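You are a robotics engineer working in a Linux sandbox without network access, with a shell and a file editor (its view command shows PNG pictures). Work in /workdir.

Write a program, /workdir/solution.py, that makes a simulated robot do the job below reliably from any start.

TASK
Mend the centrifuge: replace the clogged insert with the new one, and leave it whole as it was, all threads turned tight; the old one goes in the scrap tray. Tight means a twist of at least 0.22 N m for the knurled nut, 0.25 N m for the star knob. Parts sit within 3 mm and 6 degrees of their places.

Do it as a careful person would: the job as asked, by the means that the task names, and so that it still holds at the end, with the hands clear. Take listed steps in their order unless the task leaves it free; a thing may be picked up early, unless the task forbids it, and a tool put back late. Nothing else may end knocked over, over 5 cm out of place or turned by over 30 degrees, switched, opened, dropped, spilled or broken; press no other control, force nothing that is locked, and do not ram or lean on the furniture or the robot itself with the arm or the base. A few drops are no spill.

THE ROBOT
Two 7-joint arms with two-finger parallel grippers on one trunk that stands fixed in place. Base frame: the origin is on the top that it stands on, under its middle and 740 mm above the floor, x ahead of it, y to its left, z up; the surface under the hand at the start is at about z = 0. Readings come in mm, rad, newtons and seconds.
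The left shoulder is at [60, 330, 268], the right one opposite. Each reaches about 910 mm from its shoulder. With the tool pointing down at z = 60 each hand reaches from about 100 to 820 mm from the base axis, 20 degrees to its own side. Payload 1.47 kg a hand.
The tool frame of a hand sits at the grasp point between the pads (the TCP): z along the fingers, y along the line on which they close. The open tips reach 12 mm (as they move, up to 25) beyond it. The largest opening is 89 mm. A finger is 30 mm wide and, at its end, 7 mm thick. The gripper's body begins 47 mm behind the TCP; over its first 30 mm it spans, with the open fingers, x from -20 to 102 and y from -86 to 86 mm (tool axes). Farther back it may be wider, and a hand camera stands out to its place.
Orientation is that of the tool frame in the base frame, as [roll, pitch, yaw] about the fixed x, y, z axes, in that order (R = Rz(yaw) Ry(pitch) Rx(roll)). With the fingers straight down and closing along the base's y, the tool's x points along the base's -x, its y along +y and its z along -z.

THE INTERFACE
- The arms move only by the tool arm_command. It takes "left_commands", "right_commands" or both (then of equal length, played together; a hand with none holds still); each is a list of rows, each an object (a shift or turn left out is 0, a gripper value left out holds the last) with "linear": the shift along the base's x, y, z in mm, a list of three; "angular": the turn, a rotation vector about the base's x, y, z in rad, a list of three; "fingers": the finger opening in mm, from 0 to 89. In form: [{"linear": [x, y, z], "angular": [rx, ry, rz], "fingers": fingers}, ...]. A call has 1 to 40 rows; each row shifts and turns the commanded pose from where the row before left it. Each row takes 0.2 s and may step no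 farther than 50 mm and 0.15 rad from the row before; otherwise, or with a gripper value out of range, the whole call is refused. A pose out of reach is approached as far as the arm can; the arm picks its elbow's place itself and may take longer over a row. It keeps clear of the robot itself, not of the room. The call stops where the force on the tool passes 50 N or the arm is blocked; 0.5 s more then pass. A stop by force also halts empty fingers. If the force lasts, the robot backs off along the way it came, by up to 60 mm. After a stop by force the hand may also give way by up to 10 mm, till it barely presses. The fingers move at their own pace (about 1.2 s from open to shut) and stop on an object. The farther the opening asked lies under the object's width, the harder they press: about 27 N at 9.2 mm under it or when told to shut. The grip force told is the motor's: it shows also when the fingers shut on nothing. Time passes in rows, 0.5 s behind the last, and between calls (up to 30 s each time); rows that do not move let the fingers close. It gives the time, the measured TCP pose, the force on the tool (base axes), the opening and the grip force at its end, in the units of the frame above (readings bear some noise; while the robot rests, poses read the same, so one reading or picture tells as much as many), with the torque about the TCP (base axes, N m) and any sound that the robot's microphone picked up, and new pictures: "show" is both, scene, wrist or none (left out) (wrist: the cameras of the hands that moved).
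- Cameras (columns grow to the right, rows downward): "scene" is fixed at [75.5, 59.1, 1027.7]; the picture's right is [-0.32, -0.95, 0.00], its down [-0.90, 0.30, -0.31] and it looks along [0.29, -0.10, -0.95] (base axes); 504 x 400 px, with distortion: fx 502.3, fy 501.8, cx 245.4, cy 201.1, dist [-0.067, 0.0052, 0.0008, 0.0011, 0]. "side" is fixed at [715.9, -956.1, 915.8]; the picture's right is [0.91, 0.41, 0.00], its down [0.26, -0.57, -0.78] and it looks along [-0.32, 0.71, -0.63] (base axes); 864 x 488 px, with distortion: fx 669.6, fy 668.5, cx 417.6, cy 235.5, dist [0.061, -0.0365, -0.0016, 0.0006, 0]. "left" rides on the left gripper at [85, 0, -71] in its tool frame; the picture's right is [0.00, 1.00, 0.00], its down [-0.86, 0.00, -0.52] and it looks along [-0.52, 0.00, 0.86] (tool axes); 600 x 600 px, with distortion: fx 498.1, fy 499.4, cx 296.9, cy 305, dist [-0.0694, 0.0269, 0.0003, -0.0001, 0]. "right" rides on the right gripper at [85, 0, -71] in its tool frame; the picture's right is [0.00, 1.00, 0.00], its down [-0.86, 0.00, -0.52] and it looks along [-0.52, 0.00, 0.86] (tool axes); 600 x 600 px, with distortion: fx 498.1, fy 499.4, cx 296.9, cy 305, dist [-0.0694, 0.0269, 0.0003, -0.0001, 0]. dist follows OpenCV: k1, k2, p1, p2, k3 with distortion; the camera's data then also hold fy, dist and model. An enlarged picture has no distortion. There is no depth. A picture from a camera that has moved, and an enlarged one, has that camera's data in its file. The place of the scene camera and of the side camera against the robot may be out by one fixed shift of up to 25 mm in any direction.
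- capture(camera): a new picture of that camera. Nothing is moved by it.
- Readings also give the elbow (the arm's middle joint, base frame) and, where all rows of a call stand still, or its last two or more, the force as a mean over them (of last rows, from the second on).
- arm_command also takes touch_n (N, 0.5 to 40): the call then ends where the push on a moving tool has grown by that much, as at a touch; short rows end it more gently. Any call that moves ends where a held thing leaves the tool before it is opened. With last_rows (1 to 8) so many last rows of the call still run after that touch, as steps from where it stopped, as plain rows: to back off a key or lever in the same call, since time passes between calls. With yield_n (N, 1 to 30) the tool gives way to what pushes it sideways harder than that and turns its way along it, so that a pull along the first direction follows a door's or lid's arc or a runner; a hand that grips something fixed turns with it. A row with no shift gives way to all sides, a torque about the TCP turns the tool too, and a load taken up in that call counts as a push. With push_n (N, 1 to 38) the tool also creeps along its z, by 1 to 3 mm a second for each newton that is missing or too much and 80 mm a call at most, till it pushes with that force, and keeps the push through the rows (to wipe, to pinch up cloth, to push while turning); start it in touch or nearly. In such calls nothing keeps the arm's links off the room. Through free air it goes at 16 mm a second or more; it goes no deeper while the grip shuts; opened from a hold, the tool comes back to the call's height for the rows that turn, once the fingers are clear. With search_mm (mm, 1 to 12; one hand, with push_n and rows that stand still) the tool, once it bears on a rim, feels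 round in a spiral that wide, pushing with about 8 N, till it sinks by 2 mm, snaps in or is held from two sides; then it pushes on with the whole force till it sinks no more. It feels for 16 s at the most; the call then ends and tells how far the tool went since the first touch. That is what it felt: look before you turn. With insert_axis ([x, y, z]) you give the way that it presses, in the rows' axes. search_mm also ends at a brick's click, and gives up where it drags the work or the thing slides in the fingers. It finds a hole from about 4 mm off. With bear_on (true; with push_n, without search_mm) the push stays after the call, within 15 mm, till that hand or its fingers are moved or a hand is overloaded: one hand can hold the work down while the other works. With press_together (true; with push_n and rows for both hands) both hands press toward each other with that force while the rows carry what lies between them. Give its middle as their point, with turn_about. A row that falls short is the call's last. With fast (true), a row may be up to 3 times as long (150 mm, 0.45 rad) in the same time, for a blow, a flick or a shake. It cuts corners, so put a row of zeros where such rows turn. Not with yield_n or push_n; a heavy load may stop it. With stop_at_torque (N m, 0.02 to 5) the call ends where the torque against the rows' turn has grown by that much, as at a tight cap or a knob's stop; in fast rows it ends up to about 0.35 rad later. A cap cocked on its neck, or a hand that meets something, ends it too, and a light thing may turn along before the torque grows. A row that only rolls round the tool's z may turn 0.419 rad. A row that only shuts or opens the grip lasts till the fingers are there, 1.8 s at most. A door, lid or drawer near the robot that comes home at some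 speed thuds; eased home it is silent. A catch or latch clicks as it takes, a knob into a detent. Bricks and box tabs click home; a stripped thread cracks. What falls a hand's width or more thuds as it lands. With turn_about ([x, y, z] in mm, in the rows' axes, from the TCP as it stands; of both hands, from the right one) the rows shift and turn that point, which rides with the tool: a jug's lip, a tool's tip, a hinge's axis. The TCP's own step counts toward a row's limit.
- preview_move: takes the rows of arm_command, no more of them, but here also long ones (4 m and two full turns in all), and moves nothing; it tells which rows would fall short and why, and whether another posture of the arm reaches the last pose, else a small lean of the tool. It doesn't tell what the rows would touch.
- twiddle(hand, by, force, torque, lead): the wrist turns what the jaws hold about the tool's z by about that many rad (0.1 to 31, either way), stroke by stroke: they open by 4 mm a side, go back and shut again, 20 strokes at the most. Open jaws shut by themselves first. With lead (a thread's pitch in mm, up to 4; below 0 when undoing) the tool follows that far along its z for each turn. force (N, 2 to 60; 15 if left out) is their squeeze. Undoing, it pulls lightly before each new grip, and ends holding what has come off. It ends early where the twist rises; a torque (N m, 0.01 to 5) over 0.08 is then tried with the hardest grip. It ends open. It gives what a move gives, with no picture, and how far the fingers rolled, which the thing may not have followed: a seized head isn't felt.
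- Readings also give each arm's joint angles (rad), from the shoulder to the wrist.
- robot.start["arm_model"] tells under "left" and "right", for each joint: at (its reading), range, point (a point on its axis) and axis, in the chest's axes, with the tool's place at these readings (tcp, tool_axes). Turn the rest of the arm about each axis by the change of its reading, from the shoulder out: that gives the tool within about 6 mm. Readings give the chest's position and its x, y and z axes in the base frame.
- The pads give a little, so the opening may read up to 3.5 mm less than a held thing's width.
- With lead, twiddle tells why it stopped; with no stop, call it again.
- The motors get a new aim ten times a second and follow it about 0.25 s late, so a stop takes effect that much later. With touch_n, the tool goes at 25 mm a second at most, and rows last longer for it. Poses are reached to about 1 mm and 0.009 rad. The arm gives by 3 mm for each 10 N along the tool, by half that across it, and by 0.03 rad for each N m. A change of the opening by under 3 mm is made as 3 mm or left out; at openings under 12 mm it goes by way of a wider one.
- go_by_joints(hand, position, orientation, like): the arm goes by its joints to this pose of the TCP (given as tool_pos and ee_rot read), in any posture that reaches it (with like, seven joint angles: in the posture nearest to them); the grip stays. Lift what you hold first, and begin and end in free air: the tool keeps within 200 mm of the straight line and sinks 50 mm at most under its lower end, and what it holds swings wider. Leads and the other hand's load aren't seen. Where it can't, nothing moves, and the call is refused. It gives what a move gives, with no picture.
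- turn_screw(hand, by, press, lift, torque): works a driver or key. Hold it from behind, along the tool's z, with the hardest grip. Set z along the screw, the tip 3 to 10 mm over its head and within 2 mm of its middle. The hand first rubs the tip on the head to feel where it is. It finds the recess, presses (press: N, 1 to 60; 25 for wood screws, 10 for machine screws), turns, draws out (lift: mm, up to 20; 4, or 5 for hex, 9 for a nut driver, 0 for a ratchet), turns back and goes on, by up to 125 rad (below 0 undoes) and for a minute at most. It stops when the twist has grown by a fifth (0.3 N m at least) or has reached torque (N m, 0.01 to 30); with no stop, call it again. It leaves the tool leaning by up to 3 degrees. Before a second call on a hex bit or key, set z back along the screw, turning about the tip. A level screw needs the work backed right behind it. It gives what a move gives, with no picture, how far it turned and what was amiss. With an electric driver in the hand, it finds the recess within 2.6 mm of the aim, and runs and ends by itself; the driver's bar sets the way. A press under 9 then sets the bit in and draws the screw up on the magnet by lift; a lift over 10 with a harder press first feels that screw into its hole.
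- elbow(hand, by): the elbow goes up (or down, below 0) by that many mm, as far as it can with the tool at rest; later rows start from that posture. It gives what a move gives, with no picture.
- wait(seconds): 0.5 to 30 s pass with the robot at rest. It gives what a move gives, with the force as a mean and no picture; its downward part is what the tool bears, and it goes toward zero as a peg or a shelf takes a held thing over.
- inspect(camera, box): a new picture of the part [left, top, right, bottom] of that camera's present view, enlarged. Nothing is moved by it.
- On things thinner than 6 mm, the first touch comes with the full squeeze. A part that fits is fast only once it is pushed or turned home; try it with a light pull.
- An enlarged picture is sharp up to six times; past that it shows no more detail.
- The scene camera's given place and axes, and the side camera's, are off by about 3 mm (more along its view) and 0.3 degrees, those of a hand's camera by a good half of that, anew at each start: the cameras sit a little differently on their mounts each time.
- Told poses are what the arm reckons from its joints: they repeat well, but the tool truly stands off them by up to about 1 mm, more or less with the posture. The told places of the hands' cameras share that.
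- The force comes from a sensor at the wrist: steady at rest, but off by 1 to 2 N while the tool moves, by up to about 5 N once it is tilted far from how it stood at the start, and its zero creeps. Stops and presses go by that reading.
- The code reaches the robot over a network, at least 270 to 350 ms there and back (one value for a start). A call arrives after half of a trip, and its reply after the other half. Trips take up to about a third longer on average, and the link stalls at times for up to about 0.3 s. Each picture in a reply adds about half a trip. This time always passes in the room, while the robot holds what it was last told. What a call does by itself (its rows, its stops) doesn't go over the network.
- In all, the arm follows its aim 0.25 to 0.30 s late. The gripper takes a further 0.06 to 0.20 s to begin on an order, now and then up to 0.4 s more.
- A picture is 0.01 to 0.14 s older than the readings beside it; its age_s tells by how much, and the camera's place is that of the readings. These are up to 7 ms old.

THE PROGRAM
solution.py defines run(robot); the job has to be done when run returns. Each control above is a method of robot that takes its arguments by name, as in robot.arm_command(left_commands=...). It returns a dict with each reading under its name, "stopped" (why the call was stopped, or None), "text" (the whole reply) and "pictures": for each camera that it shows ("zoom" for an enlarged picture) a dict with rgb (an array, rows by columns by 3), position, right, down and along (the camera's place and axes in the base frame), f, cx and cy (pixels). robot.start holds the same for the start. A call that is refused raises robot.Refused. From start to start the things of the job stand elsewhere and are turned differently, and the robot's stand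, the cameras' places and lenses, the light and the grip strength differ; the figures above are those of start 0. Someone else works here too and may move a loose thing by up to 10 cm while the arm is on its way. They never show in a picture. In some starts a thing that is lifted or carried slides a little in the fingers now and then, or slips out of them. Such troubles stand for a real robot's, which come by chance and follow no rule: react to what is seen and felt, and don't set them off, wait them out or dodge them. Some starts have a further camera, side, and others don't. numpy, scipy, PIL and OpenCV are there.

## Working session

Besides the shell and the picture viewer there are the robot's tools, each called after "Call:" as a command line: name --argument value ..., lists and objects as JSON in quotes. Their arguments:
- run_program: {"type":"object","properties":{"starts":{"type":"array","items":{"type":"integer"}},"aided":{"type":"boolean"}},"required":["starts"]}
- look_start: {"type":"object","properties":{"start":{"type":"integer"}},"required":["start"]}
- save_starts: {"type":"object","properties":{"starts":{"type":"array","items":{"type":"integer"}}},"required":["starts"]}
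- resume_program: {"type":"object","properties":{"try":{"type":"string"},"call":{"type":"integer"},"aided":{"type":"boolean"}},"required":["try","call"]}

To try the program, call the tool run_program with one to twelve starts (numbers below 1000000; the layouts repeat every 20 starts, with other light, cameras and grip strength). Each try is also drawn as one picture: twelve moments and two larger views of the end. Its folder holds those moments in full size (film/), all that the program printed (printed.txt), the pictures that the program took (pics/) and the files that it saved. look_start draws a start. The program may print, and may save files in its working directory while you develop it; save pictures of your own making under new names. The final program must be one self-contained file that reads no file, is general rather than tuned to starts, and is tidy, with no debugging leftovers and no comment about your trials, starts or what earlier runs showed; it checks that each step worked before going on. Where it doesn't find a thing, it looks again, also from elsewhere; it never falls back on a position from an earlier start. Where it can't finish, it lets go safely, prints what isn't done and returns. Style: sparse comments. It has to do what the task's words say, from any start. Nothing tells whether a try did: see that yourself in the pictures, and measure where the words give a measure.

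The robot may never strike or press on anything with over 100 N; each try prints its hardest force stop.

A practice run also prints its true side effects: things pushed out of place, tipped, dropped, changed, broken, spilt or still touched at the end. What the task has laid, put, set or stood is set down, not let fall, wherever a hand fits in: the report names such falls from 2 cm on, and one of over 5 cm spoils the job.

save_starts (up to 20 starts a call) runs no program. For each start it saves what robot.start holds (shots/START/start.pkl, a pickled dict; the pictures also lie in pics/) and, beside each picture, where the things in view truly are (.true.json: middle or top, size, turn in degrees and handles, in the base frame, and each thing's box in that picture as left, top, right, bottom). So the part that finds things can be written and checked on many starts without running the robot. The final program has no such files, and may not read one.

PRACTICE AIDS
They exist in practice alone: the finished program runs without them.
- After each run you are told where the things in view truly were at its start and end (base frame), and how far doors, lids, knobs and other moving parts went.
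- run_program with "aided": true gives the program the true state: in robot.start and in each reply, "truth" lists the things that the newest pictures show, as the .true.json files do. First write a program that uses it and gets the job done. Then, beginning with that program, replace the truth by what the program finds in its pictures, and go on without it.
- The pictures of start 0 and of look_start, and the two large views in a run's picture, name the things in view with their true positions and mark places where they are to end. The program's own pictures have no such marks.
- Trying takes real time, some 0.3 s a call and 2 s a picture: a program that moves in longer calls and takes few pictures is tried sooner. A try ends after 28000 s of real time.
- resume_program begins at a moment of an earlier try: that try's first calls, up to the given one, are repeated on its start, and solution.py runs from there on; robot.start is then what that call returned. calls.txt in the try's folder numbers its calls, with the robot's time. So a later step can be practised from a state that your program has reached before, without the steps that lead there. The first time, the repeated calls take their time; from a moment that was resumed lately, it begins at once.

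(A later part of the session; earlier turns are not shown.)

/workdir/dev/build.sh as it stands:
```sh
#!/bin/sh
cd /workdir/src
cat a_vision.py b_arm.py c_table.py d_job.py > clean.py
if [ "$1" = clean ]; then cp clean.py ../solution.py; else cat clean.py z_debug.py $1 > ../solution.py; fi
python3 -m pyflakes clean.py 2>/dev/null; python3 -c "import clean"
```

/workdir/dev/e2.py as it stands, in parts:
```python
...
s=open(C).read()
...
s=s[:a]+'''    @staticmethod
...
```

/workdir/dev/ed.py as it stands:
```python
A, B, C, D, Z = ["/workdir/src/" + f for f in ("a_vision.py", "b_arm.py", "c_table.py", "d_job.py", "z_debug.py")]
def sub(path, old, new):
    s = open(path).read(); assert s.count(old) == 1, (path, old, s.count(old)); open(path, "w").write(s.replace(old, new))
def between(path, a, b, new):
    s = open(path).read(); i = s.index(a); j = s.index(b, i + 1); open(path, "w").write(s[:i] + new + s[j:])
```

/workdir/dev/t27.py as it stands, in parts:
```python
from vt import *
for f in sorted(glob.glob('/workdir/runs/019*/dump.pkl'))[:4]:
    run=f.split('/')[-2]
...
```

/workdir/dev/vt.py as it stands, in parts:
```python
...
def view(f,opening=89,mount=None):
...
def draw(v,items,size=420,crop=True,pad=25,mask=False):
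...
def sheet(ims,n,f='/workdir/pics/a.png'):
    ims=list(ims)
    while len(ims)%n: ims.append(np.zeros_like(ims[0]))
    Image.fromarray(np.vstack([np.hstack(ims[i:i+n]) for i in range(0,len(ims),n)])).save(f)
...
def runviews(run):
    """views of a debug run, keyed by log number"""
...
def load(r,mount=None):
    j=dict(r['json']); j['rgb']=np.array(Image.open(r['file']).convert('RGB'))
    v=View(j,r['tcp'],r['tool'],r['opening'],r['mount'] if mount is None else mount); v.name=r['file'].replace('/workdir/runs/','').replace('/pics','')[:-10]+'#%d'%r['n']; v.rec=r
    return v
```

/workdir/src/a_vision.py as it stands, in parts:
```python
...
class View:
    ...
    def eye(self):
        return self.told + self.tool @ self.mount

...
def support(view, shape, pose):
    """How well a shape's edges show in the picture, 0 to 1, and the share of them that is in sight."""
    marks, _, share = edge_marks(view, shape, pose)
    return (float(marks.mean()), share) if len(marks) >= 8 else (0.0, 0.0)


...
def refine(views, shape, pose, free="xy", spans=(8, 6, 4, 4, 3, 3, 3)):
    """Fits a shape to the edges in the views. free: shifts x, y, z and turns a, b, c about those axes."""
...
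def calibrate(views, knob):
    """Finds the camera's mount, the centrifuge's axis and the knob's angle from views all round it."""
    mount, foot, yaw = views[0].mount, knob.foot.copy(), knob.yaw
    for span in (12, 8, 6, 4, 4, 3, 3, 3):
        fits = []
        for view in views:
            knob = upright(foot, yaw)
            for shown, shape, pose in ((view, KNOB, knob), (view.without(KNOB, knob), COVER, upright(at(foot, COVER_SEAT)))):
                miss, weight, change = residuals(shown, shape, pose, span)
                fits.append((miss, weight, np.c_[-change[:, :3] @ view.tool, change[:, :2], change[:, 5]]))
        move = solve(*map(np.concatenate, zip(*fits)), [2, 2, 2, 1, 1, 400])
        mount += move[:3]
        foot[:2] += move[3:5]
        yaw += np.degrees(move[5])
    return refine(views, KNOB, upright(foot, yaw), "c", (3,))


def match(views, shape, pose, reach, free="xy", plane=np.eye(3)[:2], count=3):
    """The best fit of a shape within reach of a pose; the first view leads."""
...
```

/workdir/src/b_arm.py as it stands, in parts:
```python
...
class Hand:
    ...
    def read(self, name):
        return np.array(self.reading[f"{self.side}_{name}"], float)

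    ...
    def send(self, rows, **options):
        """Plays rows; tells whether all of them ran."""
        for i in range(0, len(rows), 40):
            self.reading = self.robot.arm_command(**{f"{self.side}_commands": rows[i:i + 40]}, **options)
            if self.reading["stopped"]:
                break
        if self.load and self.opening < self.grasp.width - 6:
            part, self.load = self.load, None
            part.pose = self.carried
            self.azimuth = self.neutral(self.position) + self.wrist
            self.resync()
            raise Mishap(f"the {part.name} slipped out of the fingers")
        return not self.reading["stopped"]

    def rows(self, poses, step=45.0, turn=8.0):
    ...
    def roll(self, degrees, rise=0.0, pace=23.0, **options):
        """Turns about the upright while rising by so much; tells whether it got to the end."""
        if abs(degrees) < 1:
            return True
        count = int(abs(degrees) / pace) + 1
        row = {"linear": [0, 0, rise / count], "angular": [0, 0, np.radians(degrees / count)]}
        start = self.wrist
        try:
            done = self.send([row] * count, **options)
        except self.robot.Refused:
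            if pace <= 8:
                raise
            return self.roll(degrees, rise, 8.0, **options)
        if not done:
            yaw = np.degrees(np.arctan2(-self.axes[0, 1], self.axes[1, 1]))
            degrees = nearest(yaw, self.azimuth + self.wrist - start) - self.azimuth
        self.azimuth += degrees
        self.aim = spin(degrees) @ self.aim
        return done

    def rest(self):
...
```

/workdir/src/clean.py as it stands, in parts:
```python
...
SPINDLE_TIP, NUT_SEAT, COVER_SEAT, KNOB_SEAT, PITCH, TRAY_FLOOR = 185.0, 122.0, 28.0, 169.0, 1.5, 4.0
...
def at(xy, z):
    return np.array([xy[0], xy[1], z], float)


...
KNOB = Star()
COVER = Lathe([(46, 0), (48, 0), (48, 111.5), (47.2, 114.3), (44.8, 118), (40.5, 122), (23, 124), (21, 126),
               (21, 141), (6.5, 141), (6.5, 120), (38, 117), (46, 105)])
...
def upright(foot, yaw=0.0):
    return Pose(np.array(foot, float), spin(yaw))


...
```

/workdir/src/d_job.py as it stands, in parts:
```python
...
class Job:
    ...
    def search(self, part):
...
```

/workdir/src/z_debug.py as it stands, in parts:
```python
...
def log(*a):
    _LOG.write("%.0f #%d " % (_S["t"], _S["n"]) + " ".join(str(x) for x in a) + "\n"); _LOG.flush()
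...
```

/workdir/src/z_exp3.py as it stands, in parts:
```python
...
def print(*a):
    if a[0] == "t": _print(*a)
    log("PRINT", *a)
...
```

```bash
cd /workdir/runs; for d in 026_start*; do echo "== $d $(grep '< calibrate' $d/log.txt | sed 's/.*= //')"; grep "sight" $d/log.txt | grep -o "sight[_a-z]* [A-Z]* P(.* s0\.[0-9]*" | awk '{s=$NF; sub("s","",s); if (s<0.52) printf "%s:%s:%s ", $1,$2,s}'; echo; grep -c "REFUSED" $d/log.txt; done 2>&1 | paste - - - | cut -c1-250
```

```text
== 026_start80 P([369.43, -49.26, 169.0] y-30 l0 s0.82)		0
== 026_start81 P([370.33, 51.13, 169.0] y-30 l0 s0.79)		0
== 026_start82 P([320.82, 100.13, 169.0] y-30 l0 s0.84)		0
== 026_start83 P([219.29, 99.35, 169.0] y-30 l0 s0.78)	sight:KNOB:0.08 	0
== 026_start84 P([370.08, 150.68, 169.0] y-30 l0 s0.81)	sight:CONE:0.14 	0
== 026_start85 P([370.36, 50.69, 169.0] y-30 l0 s0.77)	sight:CONE:0.00 sight:INSERT:0.51 	0
== 026_start86 P([320.64, 99.91, 169.0] y-30 l0 s0.81)	sight:NUT:0.03 	0
== 026_start87 P([318.39, -50.76, 169.0] y-30 l0 s0.50)	sight_load:NUT:0.48 sight:INSERT:0.42 sight:INSERT:0.46 	0
== 026_start88 P([370.07, -100.25, 169.0] y-30 l0 s0.83)		0
== 026_start89 P([369.61, -0.33, 169.0] y-30 l0 s0.84)		0
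== 026_start90 P([370.25, 150.27, 169.0] y-30 l0 s0.81)	sight:CONE:0.15 	0
== 026_start91 P([370.3, -99.61, 169.0] y-30 l0 s0.82)	sight:INSERT:0.23 	0
```

```bash
cd /workdir/dev; grep "sight\|calib\|find_" ../runs/026_start87/log.txt | cut -c1-150; cat show.py; sed -n 1,60p vt.py
```

```text
14 #6 < find_knob = P([318.39, -51.02, 169.0] y0 l0 s0.00)
21 #10 < find_knob = P([317.11, -50.33, 169.0] y-30 l0 s0.86)
29 #15 < find_knob = P([326.31, -51.32, 169.0] y12 l0 s0.30)
37 #20 < find_knob = P([605.96, -472.3, 169.0] y0 l0 s0.16)
37 #20 < find_tray = P([223.71, -386.35, -0.0] y66 l0 s0.97)
37 #20 < find_upright new insert 0.7 = P([178.0, 80.56, 0.0] y0 l0 s0.98)
65 #32 < calibrate P([317.11, -50.33, 169.0] y-30 l0 s0.86) = P([318.39, -50.76, 169.0] y-30 l0 s0.50)
73 #36    sight KNOB P([317.57, -51.8, 169.34] y-30 l0 s0.78) d [-0.83, -1.04, 0.34]
197 #87    sight_load KNOB P([324.89, -225.45, 31.36] y82 l0 s0.75) d [-2.32, 1.48, 2.76]
204 #90    sight KNOB P([323.05, -224.81, 0.0] y82 l0 s0.65) d [-1.54, 0.04, 0.0]
214 #96    sight COVER P([318.47, -51.04, 29.55] y-30 l0 s0.79) d [0.08, -0.28, 1.55]
228 #102    sight_load COVER P([424.95, -423.04, 29.63] y-92 l0 s0.91) d [0.54, 0.74, 0.32]
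234 #105    sight COVER P([425.95, -423.99, 0.0] y-92 l0 s0.77) d [0.41, -0.78, 0.0]
247 #112    sight COLLAR P([318.32, -51.47, 135.47] y-30 l0 s0.64) d [-0.08, -0.71, 0.47]
259 #119    sight_load COLLAR P([173.78, -100.67, 29.07] y-14 l0 s0.89) d [-0.51, -0.13, 0.18]
265 #122    sight COLLAR P([173.42, -101.13, 0.0] y-14 l0 s0.87) d [-0.14, -0.47, 0.0]
275 #127    sight NUT P([318.11, -50.94, 122.69] y-30 l0 s0.53) d [-0.28, -0.18, 0.69]
381 #169    sight_load NUT P([444.74, -227.15, 25.83] y31 l1 s0.48) d [-5.2, -0.16, -2.98]
388 #172    sight NUT P([447.77, -225.38, 0.0] y31 l0 s0.72) d [2.73, 1.98, 0.0]
398 #177    sight BOWL P([318.43, -51.34, 37.67] y-30 l0 s0.66) d [0.04, -0.58, -0.33]
411 #184    sight_load BOWL P([550.87, -73.63, 29.65] y-65 l0 s0.73) d [-0.3, 0.46, 0.15]
418 #187    sight BOWL P([550.73, -73.96, 0.0] y-65 l0 s0.73) d [0.13, -0.42, 0.0]
432 #192    sight CONE P([318.98, -48.19, 85.26] y-30 l0 s0.73) d [0.58, 2.57, 0.26]
454 #200    sight_load CONE P([574.04, -273.45, 29.64] y154 l0 s0.68) d [-2.05, 1.56, 0.33]
460 #203    sight CONE P([574.88, -276.18, 1.25] y154 l0 s0.75) d [0.9, -2.46, 1.25]
479 #208    sight INSERT P([322.34, -51.07, 40.35] y-30 l0 s0.82) d [3.94, -0.31, 0.35]
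495 #215    sight_load INSERT P([221.02, -387.4, 48.23] y69 l0 s0.92) d [-2.28, -1.91, 1.93]
501 #218    sight INSERT P([225.69, -385.75, 4.58] y69 l0 s0.42) d [4.8, 2.01, 0.58]
512 #224 < find_tray = P([224.35, -386.67, 0.0] y65 l0 s0.95)
520 #228    sight INSERT P([180.96, 79.33, 1.49] y0 l0 s0.90) d [2.96, -1.22, 1.49]
526 #231    sight INSERT P([184.0, 81.44, 0.2] y0 l0 s0.46) d [3.04, 2.1, 0.2]
540 #237    sight_load INSERT P([319.73, -46.72, 199.37] y-102 l0 s0.76) d [-2.11, 4.51, -5.25]
593 #265    sight INSERT P([320.21, -49.64, 41.3] y-102 l0 s0.89) d [1.81, 1.12, 1.3]
610 #270    sight CONE P([574.59, -276.52, 0.3] y154 l0 s0.78) d [-0.29, -0.34, 0.3]
613 #272    sight CONE P([574.27, -275.38, 1.22] y154 l0 s0.74) d [-0.32, 1.13, 1.22]
632 #279    sight_load CONE P([319.58, -49.12, 204.41] y-30 l0 s0.87) d [0.94, -1.08, 0.06]
650 #284    sight CONE P([320.08, -48.2, 85.71] y-30 l0 s0.73) d [1.69, 2.56, 0.71]
658 #289    sight BOWL P([551.36, -73.11, 0.0] y-65 l0 s0.77) d [0.63, 0.85, 0.0]
662 #292    sight BOWL P([551.01, -73.42, 0.0] y-65 l0 s0.78) d [-0.35, -0.31, 0.0]
673 #298    sight_load BOWL P([317.65, -51.17, 205.44] y-1 l0 s0.79) d [-0.18, 0.38, 0.34]
695 #304    sight BOWL P([317.83, -50.62, 37.84] y-1 l0 s0.68) d [-0.56, 0.14, -0.16]
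707 #309    sight NUT P([447.76, -224.9, 0.0] y31 l0 s0.66) d [-0.01, 0.48, 0.0]
712 #312    sight NUT P([447.56, -225.27, 0.0] y31 l0 s0.70) d [-0.2, -0.37, 0.0]
721 #317    sight_load NUT P([318.08, -50.05, 206.42] y62 l0 s0.80) d [0.13, 1.24, 2.02]
852 #373    sight NUT P([320.18, -52.28, 123.01] y95 l0 s0.62) d [1.79, -1.52, 1.01]
863 #379    sight COLLAR P([173.57, -100.81, 0.0] y-14 l0 s0.78) d [0.15, 0.32, 0.0]
868 #382    sight COLLAR P([173.53, -101.38, 0.0] y-14 l0 s0.88) d [-0.04, -0.57, 0.0]
878 #388    sight_load COLLAR P([318.4, -50.28, 205.5] y-30 l0 s0.85) d [-0.41, 0.99, -0.1]
892 #393    sight COLLAR P([318.64, -50.88, 135.56] y-30 l0 s0.66) d [0.25, -0.12, 0.56]
901 #398    sight COVER P([425.89, -424.01, 0.0] y-92 l0 s0.84) d [-0.06, -0.02, 0.0]
905 #400    sight COVER P([425.98, -424.08, 0.0] y-92 l0 s0.76) d [0.09, -0.07, 0.0]
917 #406    sight_load COVER P([318.85, -49.98, 205.35] y-31 l0 s0.88) d [0.64, -0.16, 0.55]
934 #410    sight COVER P([317.87, -51.11, 29.77] y-31 l0 s0.77) d [-0.52, -0.35, 1.77]
944 #415    sight KNOB P([322.97, -224.87, 0.0] y82 l0 s0.69) d [-0.08, -0.06, 0.0]
948 #417    sight KNOB P([323.25, -224.87, 0.0] y82 l0 s0.64) d [0.28, 0.01, 0.0]
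957 #422    sight_load KNOB P([317.48, -50.81, 206.9] y107 l0 s0.72) d [0.6, 0.88, 1.7]
963 #425    sight_load KNOB P([318.15, -51.3, 184.69] y107 l1 s0.71) d [-0.43, 0.58, 0.38]
967 #427    sight_load KNOB P([318.69, -50.82, 183.99] y107 l1 s0.70) d [0.22, -0.48, 0.59]
1111 #489    sight KNOB P([320.72, -51.55, 170.22] y4 l0 s0.78) d [2.33, -0.79, 1.22]
import sys; sys.path.insert(0,'/workdir/dev')
from vt import *
ims=[]
for a in sys.argv[1:]:
    run,ns=a.split(':'); d,V=runviews(run)
    for n in ns.split(','):
        n=min(V,key=lambda k:abs(k-int(n))); v=load(V[n])
        fits=[(globals()[f[2]],Pose(f[5],f[6])) for f in V[n]['fits']]
        ims.append(draw(v,fits,size=450,crop=False))
sheet(ims,min(3,len(ims)))
import sys,json,glob,numpy as np,cv2
sys.path.insert(0,'/workdir/src')
from clean import *
from PIL import Image
# camera axes in tool frame
def view(f,opening=89,mount=None):
    if not f.startswith('/'): f='/workdir/runs/'+f
    d=json.load(open(f[:-4]+'.json')); d['rgb']=np.array(Image.open(f).convert('RGB'))
    A=np.array([d['right'],d['down'],d['along']])
    c,s=0.8565,0.5162
    B=np.array([[0,1,0],[-c,0,-s],[-s,0,c]])
    tool=A.T@B; u,_,v=np.linalg.svd(tool); tool=u@v
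    tcp=np.array(d['position'])-tool@np.array([85,0,-71.])
    v=View(d,tcp,tool,opening,np.zeros(3) if mount is None else mount); v.name=f.replace('/workdir/runs/','').replace('/pics','')
    return v
def draw(v,items,size=420,crop=True,pad=25,mask=False):
    im=np.uint8(255*(v.rgb/255)**0.7)
    if mask: im[v.covered]=im[v.covered]*0.6+np.array([80,0,0])
    px=[v.project(v.edges_of(s,p,5)[0]) for s,p in items]
    if crop and px:
        a=np.clip(np.vstack(px),0,600); c=(a.min(0)+a.max(0))/2; h=(a.max(0)-a.min(0)).max()/2+pad
    else: c=np.array([300,300.]); h=300
    k=size/2/h; M=np.array([[-k,0,size/2+k*c[0]],[0,-k,size/2+k*c[1]]])
    out=cv2.warpAffine(im,M,(size,size),flags=cv2.INTER_CUBIC)
    for a in px:
        for q in a@M[:,:2].T+M[:,2]: cv2.circle(out,tuple(np.int32(q*16)),14,(0,255,0),-1,cv2.LINE_AA,4)
    cv2.putText(out,v.name[-26:],(2,12),0,0.4,(255,255,0))
    return out
def sheet(ims,n,f='/workdir/pics/a.png'):
    ims=list(ims)
    while len(ims)%n: ims.append(np.zeros_like(ims[0]))
    Image.fromarray(np.vstack([np.hstack(ims[i:i+n]) for i in range(0,len(ims),n)])).save(f)
import pickle,os
def runviews(run):
    """views of a debug run, keyed by log number"""
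    d=pickle.load(open(f'/workdir/runs/{run}/dump.pkl','rb'))
    files=[f for f in sorted(glob.glob(f'/workdir/runs/{run}/pics/*.png'),key=lambda f:int(os.path.basename(f).split('_')[0])) if not os.path.basename(f).startswith('000')]
    out={}
    k=0
    for r in d['views']:
        while k<len(files):
            j=json.load(open(files[k][:-4]+'.json')); k+=1
            if np.abs(np.array(j['position'])-r['told']).max()<0.06: break
        else: break
        r['file']=files[k-1]; r['json']=j; out[r['n']]=r
    return d,out
def load(r,mount=None):
    j=dict(r['json']); j['rgb']=np.array(Image.open(r['file']).convert('RGB'))
    v=View(j,r['tcp'],r['tool'],r['opening'],r['mount'] if mount is None else mount); v.name=r['file'].replace('/workdir/runs/','').replace('/pics','')[:-10]+'#%d'%r['n']; v.rec=r
    return v
```

```bash
cd /workdir/dev; cat t36.py | head -50; cat > t40.py <<'E'
from vt import *
import sys
run=sys.argv[1]
d,V=runviews(run); ns=sorted(V)
print(ns[:8], d['mount'], d['axis'])
cal=[n for n in ns if abs(V[n]['tcp'][2]-250)<3][:3]
ims=[]
for n in cal:
    v=load(V[n],d['mount'])
    k=upright(at(d['axis'],KNOB_SEAT),-30)
    ims.append(draw(v,[(KNOB,k),(COVER,upright(at(d['axis'],COVER_SEAT)))],size=500))
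sheet(ims,3)
E
python3 t40.py 026_start87
```

```text
from vt import *
import re
from multiprocessing import Pool
def one(run):
    d,V=runviews(run); L=open('/workdir/runs/%s/log.txt'%run).read()
    m=re.search(r'#(\d+) < calibrate .*= P\((\[.*?\]) y(\S+) l\S+ s(\S+)\)',L); n=int(m.group(1)); keys=[k for k in sorted(V) if k<=n][-3:]
    mount=np.zeros(3); vs=[load(V[k],mount) for k in keys]; old=np.array(eval(m.group(2)))
    k=calibrate(vs,upright(old+[1.5,-1,0],float(m.group(3))+2))
    return run,(k.foot-old).round(2),(mount-d['mount']).round(2),round(k.yaw-float(m.group(3)),1),round(k.support,2),m.group(4)
if __name__=='__main__':
    for x in Pool(2).map(one,[os.path.basename(f) for f in sorted(glob.glob('/workdir/runs/023*'))]): print(*x)
[6, 10, 15, 20, 26, 29, 32, 36] [-0.24142972  0.07885527  0.6714202 ] [318.39481902 -50.76013633   0.        ]
```

View /workdir/pics/a.png

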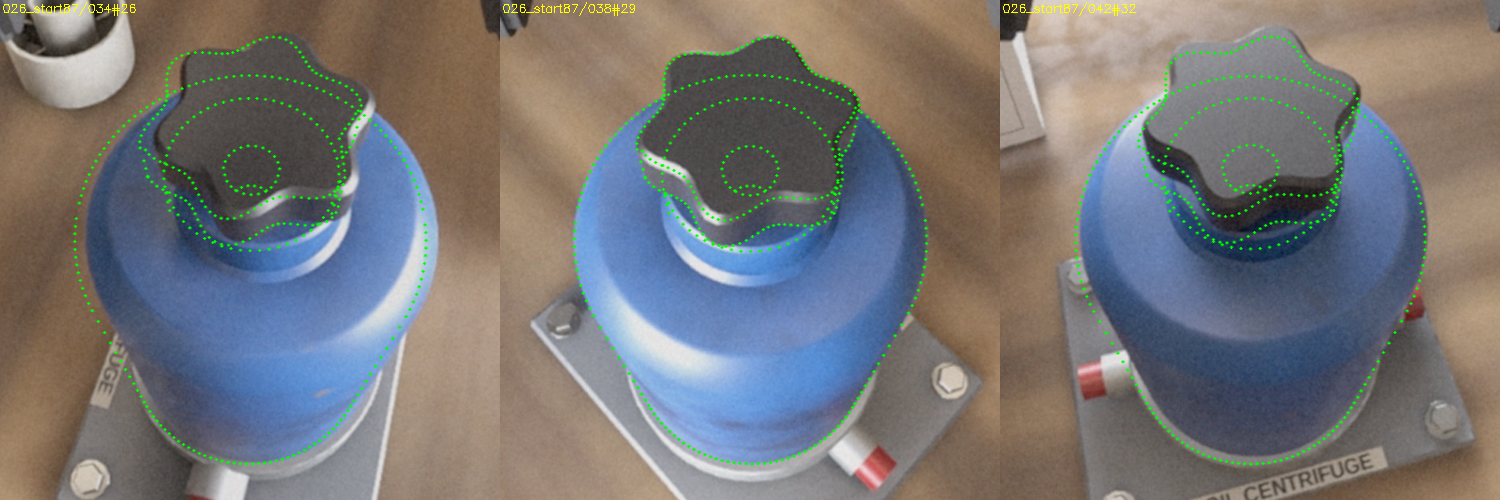

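```bash
cd /workdir/dev; cp ../src/a_vision.py old/a_vision_026.py; cp ../src/b_arm.py old/b_arm_026.py; cp ../src/c_table.py old/c_table_026.py; cp ../src/d_job.py old/d_job_026.py
cat > /tmp/x.py <<'E'
from ed import *
sub(A,'''    mount, foot, yaw = views[0].mount, knob.foot.copy(), knob.yaw
    for span in (12, 8, 6, 4, 4, 3, 3, 3):
''','''    places = np.concatenate([match([view], KNOB, knob, 12).foot[:2] for view in views])
    rough = np.linalg.lstsq(np.vstack([np.c_[np.eye(2), -view.tool[:2, :2]] for view in views]), places, rcond=None)[0]
    mount, foot, yaw = views[0].mount, at(rough, KNOB_SEAT), knob.yaw
    mount[:2] += rough[2:]
    for span in (12, 8, 6, 4, 4, 3, 3, 3):
''')
sub(A,'''    return refine(views, KNOB, upright(foot, yaw), "c", (3,))
''','''    knob = upright(foot, yaw)
    return replace(knob, support=min(support(view, KNOB, knob)[0] for view in views))
''')
sub(B,'''        if self.load and self.opening < self.grasp.width - 6:
''','''        done = not self.reading["stopped"]
        if self.load and self.read("gripper_force") < 8:
            self.reading = self.robot.wait(seconds=0.6)
        if self.load and self.opening < self.grasp.width - 6:
''')
sub(B,'''        return not self.reading["stopped"]
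''','''        return done
''')
E
PYTHONPATH=. python3 /tmp/x.py; ./build.sh
cat > t36.py <<'E'
from vt import *
import re,time
from multiprocessing import Pool
def one(run):
  try:
    d,V=runviews(run); L=open('/workdir/runs/%s/log.txt'%run).read()
    m=re.search(r'#(\d+) < calibrate P\((\[.*?\]) y(\S+) .*= P\((\[.*?\]) y(\S+) l\S+ s(\S+)\)',L); n=int(m.group(1)); keys=[k for k in sorted(V) if k<=n][-3:]
    mount=np.zeros(3); vs=[load(V[k],mount) for k in keys]; old=np.array(eval(m.group(4))); t=time.time()
    k=calibrate(vs,upright(eval(m.group(2)),float(m.group(3))))
    true=np.round((old[:2]-[20,0])/50)*50+[20,0]
    return run,'err',(k.foot[:2]-true).round(1),'d',(k.foot-old)[:2].round(1),'mount',mount.round(1),(mount-d['mount']).round(1),round(k.yaw,1),round(k.support,2),m.group(6),round(time.time()-t,1)
  except Exception as e: return run,repr(e)
if __name__=='__main__':
    for x in Pool(2).map(one,[os.path.basename(f) for f in sorted(glob.glob('/workdir/runs/02[1-6]*')+glob.glob('/workdir/runs/019*'))]): print(*x)
E
python3 t36.py; grep -h "gripper_force" ../runs/026_start88/calls.txt | head -2
```

```text
019_start40 err [ 0.4 -0.2] d [0. 0.] mount [-2.9  0.1  4.5] [ 0. -0. -0.] -30.0 0.73 0.77 0.9
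019_start41 err [ 0.8 -0.2] d [-0. -0.] mount [-2.   1.1  4. ] [ 0.  0. -0.] -29.8 0.77 0.81 0.8
019_start42 err [1.1 0.1] d [-0. -0.] mount [ 1.  -0.2  0.2] [ 0.  0. -0.] -30.0 0.77 0.81 0.8
019_start43 err [-0.2 -0.1] d [ 0. -0.] mount [-1.4  0.5  1.5] [ 0.  0. -0.] -30.1 0.75 0.80 0.8
019_start44 err [0.5 0.3] d [-0. -0.] mount [-0.5 -0.   0.9] [ 0.  0. -0.] -29.8 0.8 0.81 0.9
019_start45 err [-0.1  0.5] d [ 0. -0.] mount [ 1.9 -0.  -0.9] [ 0.  0. -0.] -30.0 0.75 0.79 0.9
019_start46 err [-0.6  0.3] d [-0.  0.] mount [-2.1 -1.1  1.7] [ 0. -0. -0.] -30.0 0.76 0.76 0.9
019_start51 err [-0.1  0.1] d [-0. -0.] mount [-1.7  1.3  0.9] [ 0. -0. -0.] -30.0 0.78 0.80 0.9
019_start54 err [0.1 0.4] d [ 0. -0.] mount [ 2.8 -1.3 -3.7] [ 0.  0. -0.] -29.9 0.74 0.80 0.9
019_start56 err [-1.   0.5] d [0. 0.] mount [-0.6 -2.1  3.2] [ 0. -0. -0.] -29.8 0.72 0.75 0.8
019_start57 err [ 0.7 -0.3] d [-0. -0.] mount [ 1.8  0.3 -1.2] [-0.  0.  0.] -30.3 0.72 0.75 0.9
019_start58 err [0.7 0. ] d [ 0. -0.] mount [-1.6 -1.1  0.8] [ 0.  0. -0.] -29.9 0.75 0.77 0.8
021_start41 err [ 0.8 -0.2] d [-0.  0.] mount [-2.   1.   3.9] [ 0.  0. -0.] -29.8 0.75 0.80 0.8
021_start43 err [-0.4 -0.1] d [0. 0.] mount [-1.4  0.5  1.6] [ 0.  0. -0.] -30.1 0.74 0.80 0.8
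021_start56 err [-0.9  0.3] d [0. 0.] mount [-0.6 -2.   3.2] [ 0. -0. -0.] -29.7 0.73 0.77 0.9
022_start0 err [-0.1  0.4] d [-0.  0.] mount [2.1 0.8 0.2] [ 0.  0. -0.] -29.7 0.73 0.77 0.9
022_start1 err [-0.4 -0.4] d [-0.  0.] mount [ 1.6 -0.2 -0.6] [ 0.  0. -0.] -29.9 0.73 0.77 0.9
022_start10 err [0.4 0.5] d [-0. -0.] mount [-1.8 -1.2  1.2] [-0.  0. -0.] -29.8 0.76 0.78 0.9
022_start12 err [0.5 0.8] d [-0. -0.] mount [-0.2  1.3  1.4] [ 0.  0. -0.] -29.9 0.78 0.79 0.9
022_start2 err [1.5 0.3] d [ 0.4 -1.1] mount [-2.1  1.2  1.6] [-0.6  0.8 -0.2] -30.1 0.78 0.69 0.9
022_start3 err [-0.2  0.6] d [-0. -0.] mount [ 0.3  0.3 -0.9] [ 0. -0. -0.] -30.4 0.75 0.78 0.9
022_start4 err [0.7 0.8] d [ 0. -0.] mount [-2.   1.3  3.3] [ 0.  0. -0.] -29.9 0.81 0.82 0.9
022_start5 err [0.8 0.7] d [-0.  -0.1] mount [-0.8  1.1 -1.9] [-0.1  0.  -0. ] -29.6 0.74 0.78 0.9
022_start6 err [ 0.2 -0.3] d [-0. -0.] mount [-0.6  0.4  2.4] [ 0. -0. -0.] -30.1 0.79 0.81 0.9
022_start7 err [-0.3  0. ] d [-0.  0.] mount [1.1 1.2 0.6] [ 0. -0. -0.] -29.9 0.78 0.83 0.9
022_start8 err [0.6 0.2] d [-0.  0.] mount [-0.2 -0.4 -2.1] [ 0. -0. -0.] -29.9 0.78 0.79 0.9
022_start9 err [0.3 0.5] d [-0. -0.] mount [-0.7 -1.   1.3] [ 0. -0. -0.] -30.1 0.72 0.77 0.9
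023_start60 err [ 0.1 -0. ] d [-0.  0.] mount [0.7 1.1 0.1] [ 0. -0. -0.] -30.1 0.8 0.80 0.8
023_start63 err [-1.   0.5] d [-0.1  0. ] mount [ 2.3 -0.9 -2.6] [ 0. -0.  0.] -29.7 0.75 0.78 0.8
023_start67 err [ 0.3 -0.3] d [0. 0.] mount [ 1.2 -0.6  1.9] [ 0. -0.  0.] -30.0 0.79 0.82 0.9
023_start69 err [-0.6 -0.6] d [ 0. -0.] mount [ 1.9 -0.4 -1.8] [ 0. -0. -0.] -29.9 0.8 0.82 0.8
023_start70 err [1.  0.3] d [-0.  0.] mount [ 0.9 -1.6 -2.2] [ 0. -0. -0.] -29.9 0.74 0.79 0.8
023_start71 err [0.6 0.3] d [-0. -0.] mount [-1.3  0.6  0.9] [ 0. -0. -0.] -29.9 0.8 0.80 0.8
023_start72 err [0.2 0.2] d [-0. -0.] mount [1.1 1.3 1.6] [ 0.  0. -0.] -29.9 0.81 0.79 0.9
023_start73 err [ 0.1 -0. ] d [-0. -0.] mount [0.  0.7 0.6] [ 0. -0. -0.] -30.0 0.8 0.82 0.9
023_start75 err [-1.3 -0. ] d [0. 0.] mount [ 1.3  1.5 -2.4] [ 0. -0. -0.] -30.0 0.81 0.83 0.9
023_start76 err [0.7 0.6] d [-0.5  1.3] mount [-0.5 -2.3  3.2] [ 1.2 -1.  -0.2] -30.0 0.75 0.58 0.9
023_start77 err [ 0.  -0.3] d [-0.  0.] mount [ 0.3 -0.5 -0.6] [ 0. -0. -0.] -30.0 0.74 0.76 0.9
023_start78 err [-0.4  0.2] d [-0.  0.] mount [ 1.2 -0.7  2.7] [ 0. -0.  0.] -29.9 0.78 0.81 0.8
024_start0 err [-0.2  0.4] d [-0.  0.] mount [2.  0.8 0.2] [ 0. -0. -0.] -29.7 0.74 0.77 0.8
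024_start1 err [-0.3 -0.4] d [-0.  0.] mount [ 1.4 -0.2 -0.4] [ 0.  0. -0.] -29.9 0.72 0.77 0.9
024_start10 err [0.3 0.4] d [-0. -0.] mount [-1.8 -1.3  1.2] [ 0.  0. -0.] -29.7 0.76 0.78 0.8
024_start14 err [ 1.1 -0.5] d [ 0. -0.] mount [ 3.   0.3 -2. ] [ 0. -0. -0.] -30.1 0.79 0.82 0.8
024_start18 err [0.6 0. ] d [-0. -0.] mount [ 0.4  0.6 -0.4] [ 0. -0. -0.] -30.0 0.73 0.80 0.9
024_start2 err [1.5 0.3] d [ 0.  -0.6] mount [-2.1  1.2  1.6] [-0.3  0.4 -0.1] -30.0 0.74 0.80 0.9
024_start4 err [0.6 0.8] d [-0. -0.] mount [-2.1  1.4  3.3] [ 0.  0. -0.] -29.8 0.8 0.82 0.8
024_start5 err [0.9 0.6] d [-0.1 -0.4] mount [-0.9  1.1 -1.9] [-0.2  0.2 -0.2] -29.7 0.73 0.76 0.9
024_start6 err [ 0.3 -0.2] d [0. 0.] mount [-0.6  0.4  2.2] [ 0. -0. -0.] -30.1 0.78 0.81 0.9
024_start7 err [-0.2  0.2] d [-0.  0.] mount [1.  1.2 0.6] [ 0. -0. -0.] -29.9 0.78 0.83 0.9
024_start8 err [0.5 0.3] d [0. 0.] mount [-0.1 -0.4 -2.3] [ 0. -0. -0.] -29.9 0.79 0.80 0.8
024_start9 err [0.2 0.4] d [-0.  0.] mount [-0.6 -1.1  1.3] [ 0. -0. -0.] -30.0 0.71 0.77 0.9
025_start0 err [-0.1  0.3] d [-0.  0.] mount [2.1 0.9 0.4] [ 0. -0. -0.] -29.7 0.72 0.77 0.9
025_start1 err [-0.3 -0.3] d [ 0. -0.] mount [ 1.5 -0.3 -0.5] [ 0. -0. -0.] -29.9 0.73 0.78 0.9
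025_start11 err [0.7 0.1] d [-0.  0.] mount [-0.5  0.6  0.7] [ 0. -0. -0.] -30.0 0.8 0.80 0.9
025_start13 err [0.8 0.2] d [-0.  0.] mount [ 0.4 -0.9 -0.3] [-0. -0.  0.] -29.9 0.72 0.78 0.8
025_start16 err [ 0.1 -0.2] d [0. 0.] mount [ 0.1 -0.   2.6] [ 0.  0. -0.] -29.9 0.71 0.75 0.9
025_start19 err [-0.5  0.3] d [-0. -0.] mount [-1.6  0.9  0.1] [ 0.  0. -0.] -30.0 0.73 0.78 0.9
025_start2 err [1.6 0.4] d [ 0.2 -1. ] mount [-2.1  1.2  1.5] [-0.6  0.6 -0.2] -30.0 0.78 0.71 0.9
025_start3 err [-0.3  0.5] d [ 0. -0.] mount [ 0.2  0.3 -1. ] [ 0.  0. -0.] -30.2 0.76 0.79 0.8
025_start5 err [0.9 0.6] d [-0.  -0.3] mount [-0.9  1.2 -1.8] [-0.2  0.1 -0.3] -29.7 0.74 0.77 0.8
025_start6 err [ 0.1 -0.3] d [ 0. -0.] mount [-0.5  0.3  2.2] [ 0. -0. -0.] -30.2 0.8 0.81 0.8
025_start7 err [-0.1  0.2] d [0. 0.] mount [1.  1.2 0.7] [ 0. -0. -0.] -29.9 0.78 0.82 0.8
025_start9 err [0.3 0.6] d [ 0. -0.] mount [-0.8 -1.1  1.2] [ 0. -0. -0.] -30.0 0.71 0.77 0.8
026_start80 err [-0.6  0.7] d [-0.  0.] mount [ 0.5 -1.4 -1.8] [ 0.  0. -0.] -30.1 0.78 0.82 0.8
026_start81 err [0.3 1.1] d [ 0. -0.] mount [ 0.9 -0.2 -0.6] [-0. -0. -0.] -29.7 0.73 0.79 0.8
026_start82 err [0.8 0.1] d [-0. -0.] mount [-0.9 -1.   0.3] [-0.  0.  0.] -30.0 0.8 0.84 0.8
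026_start83 err [-0.7 -0.7] d [-0. -0.] mount [0.2 0.9 0.2] [-0. -0.  0.] -30.1 0.74 0.78 0.8
026_start84 err [0.1 0.7] d [ 0. -0.] mount [ 0.3  0.2 -2.1] [-0.  0.  0.] -30.0 0.8 0.81 0.8
026_start85 err [0.4 0.7] d [0. 0.] mount [0.9 0.5 0.6] [-0.  0.  0.] -30.0 0.73 0.77 0.9
026_start86 err [ 0.6 -0.1] d [-0. -0.] mount [ 1.1 -0.7 -1.4] [-0. -0.  0.] -30.0 0.79 0.81 0.8
026_start87 err [ 0.2 -0.8] d [ 1.8 -0. ] mount [0.9 1.4 0.9] [1.1 1.3 0.3] -30.3 0.74 0.50 0.8
026_start88 err [ 0.1 -0.2] d [-0.  0.] mount [-3.7 -0.4  4. ] [-0.  0. -0.] -30.0 0.79 0.83 0.8
026_start89 err [-0.4 -0.3] d [-0. -0.] mount [ 0.7 -1.1 -1.9] [-0.  0. -0.] -30.2 0.78 0.84 0.8
026_start90 err [0.2 0.3] d [-0.  0.] mount [-0.1 -0.4 -0.1] [ 0. -0. -0.] -29.9 0.77 0.81 0.8
026_start91 err [0.3 0.4] d [-0. -0.] mount [-0.2  0.3 -0.3] [ 0. -0.  0.] -30.1 0.76 0.82 0.8
```

```bash
cd /workdir; cat src/z_exp3.py; cd dev; python3 mock.py 2>&1 | grep "FAIL\|sum"; ./build.sh z_exp3.py
```

```text
_S["cap_t"] = 1850
_print = print
def print(*a):
    if a[0] == "t": _print(*a)
    log("PRINT", *a)
def _tell(what, part):
    t = _S["truth"].get(part.name)
    log("TELL", what, part.name, "est", _r(part.pose.place(part.shape.height / 2 * UP), 0), "l%.0f s%.2f" % (part.pose.lean, part.pose.support), "true", t and (t["centre"], t["tilt"]))
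_todo = []
_follow = Hand.follow
def _follow2(self, poses, fingers=None, step=45.0):
    part = self.load
    if part and part in _todo and len(poses) > 3:
        _todo.remove(part)
        rows = self.rows(poses, step); k = int(_S["rng"].integers(0, len(rows)))
        rows = (rows + [{}] * 3)[:k + 3]; rows[k] = dict(rows[k], fingers=min(self.grasp.width + 25, 89))
        self.send(rows)
        part.pose = self.carried; self.load = None
        self.azimuth = self.neutral(self.position) + self.wrist; self.resync()
        log("DROP", part.name, _fmt(part.pose))
        raise Mishap("DROP")
    _follow(self, poses, fingers, step)
Hand.follow = _follow2
_sd, _se, _fs = Job.set_down, Job.search, Job.find_on_spindle
def _set_down(self, hand, spots, relief):
    part = hand.load
    _sd(self, hand, spots, relief); _tell("put", part)
def _search(self, part):
    _se(self, part); _tell("found", part)
def _find(self, part):
    out = _fs(self, part); _tell("spindle", replace(part, pose=out)); return out
Job.set_down, Job.search, Job.find_on_spindle = _set_down, _search, _find
def _exp(self):
    self.stow(self.helper); self.persist(self.survey); self.plan()
    rng = _S["rng"] = np.random.default_rng(int(abs(self.table.axis).sum() * 1000))
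    _todo.extend([self.stack[k] for k in rng.choice(6, 3, replace=False)] + [self.old, self.new])
    for verb, step, part in self.steps[:8]:
        try: self.persist(step, part); log("DONE", part.name)
        except Failure as e:
            log("FAILED", part.name, e)
            if self.hand.load: self.hand.release(89)
            if self.helper.load: self.helper.release(89)
            if self.table.on_spindle(part.pose): return
Job.run = _exp
```

```bash
cd /workdir/dev; python3 mock.py 2>&1 | tail -8; grep -n "gripper_force\|opening" mock.py
```

```text
  File "/workdir/dev/mock.py", line 70, in <module>
    res=Pool(2).map(one,sorted(layouts()))
    return self._map_async(func, iterable, mapstar, chunksize).get()
           ~~~~~~~~~~~~~~~~~~~~~~~~~~~~~~~~~~~~~~~~~~~~~~~~~~~~~~~^^
    raise self._value
AttributeError: 'Mock' object has no attribute 'wait'
14:            if 'fingers' in row: r[k+'_opening']=row['fingers'] or h.grasp.width
```

```bash
cd /workdir/dev; sed -i "s/if 'fingers' in row: r\[k+'_opening'\]=row\['fingers'\] or h.grasp.width/if 'fingers' in row: r[k+'_opening']=row['fingers'] or h.grasp.width; r[k+'_gripper_force']=27/" mock.py; python3 mock.py 2>&1 | grep "FAIL\|sum\|Error"; grep -c "" ../solution.py; tail -3 ../solution.py
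```

```text
sum 30.7 time 476 cpu 4 [0, 1, 2, 3, 4, 5, 6, 7, 8, 9, 10, 11, 12, 13, 14, 15, 16, 17, 18, 19]
1877
            if self.helper.load: self.helper.release(89)
            if self.table.on_spindle(part.pose): return
Job.run = _exp
```

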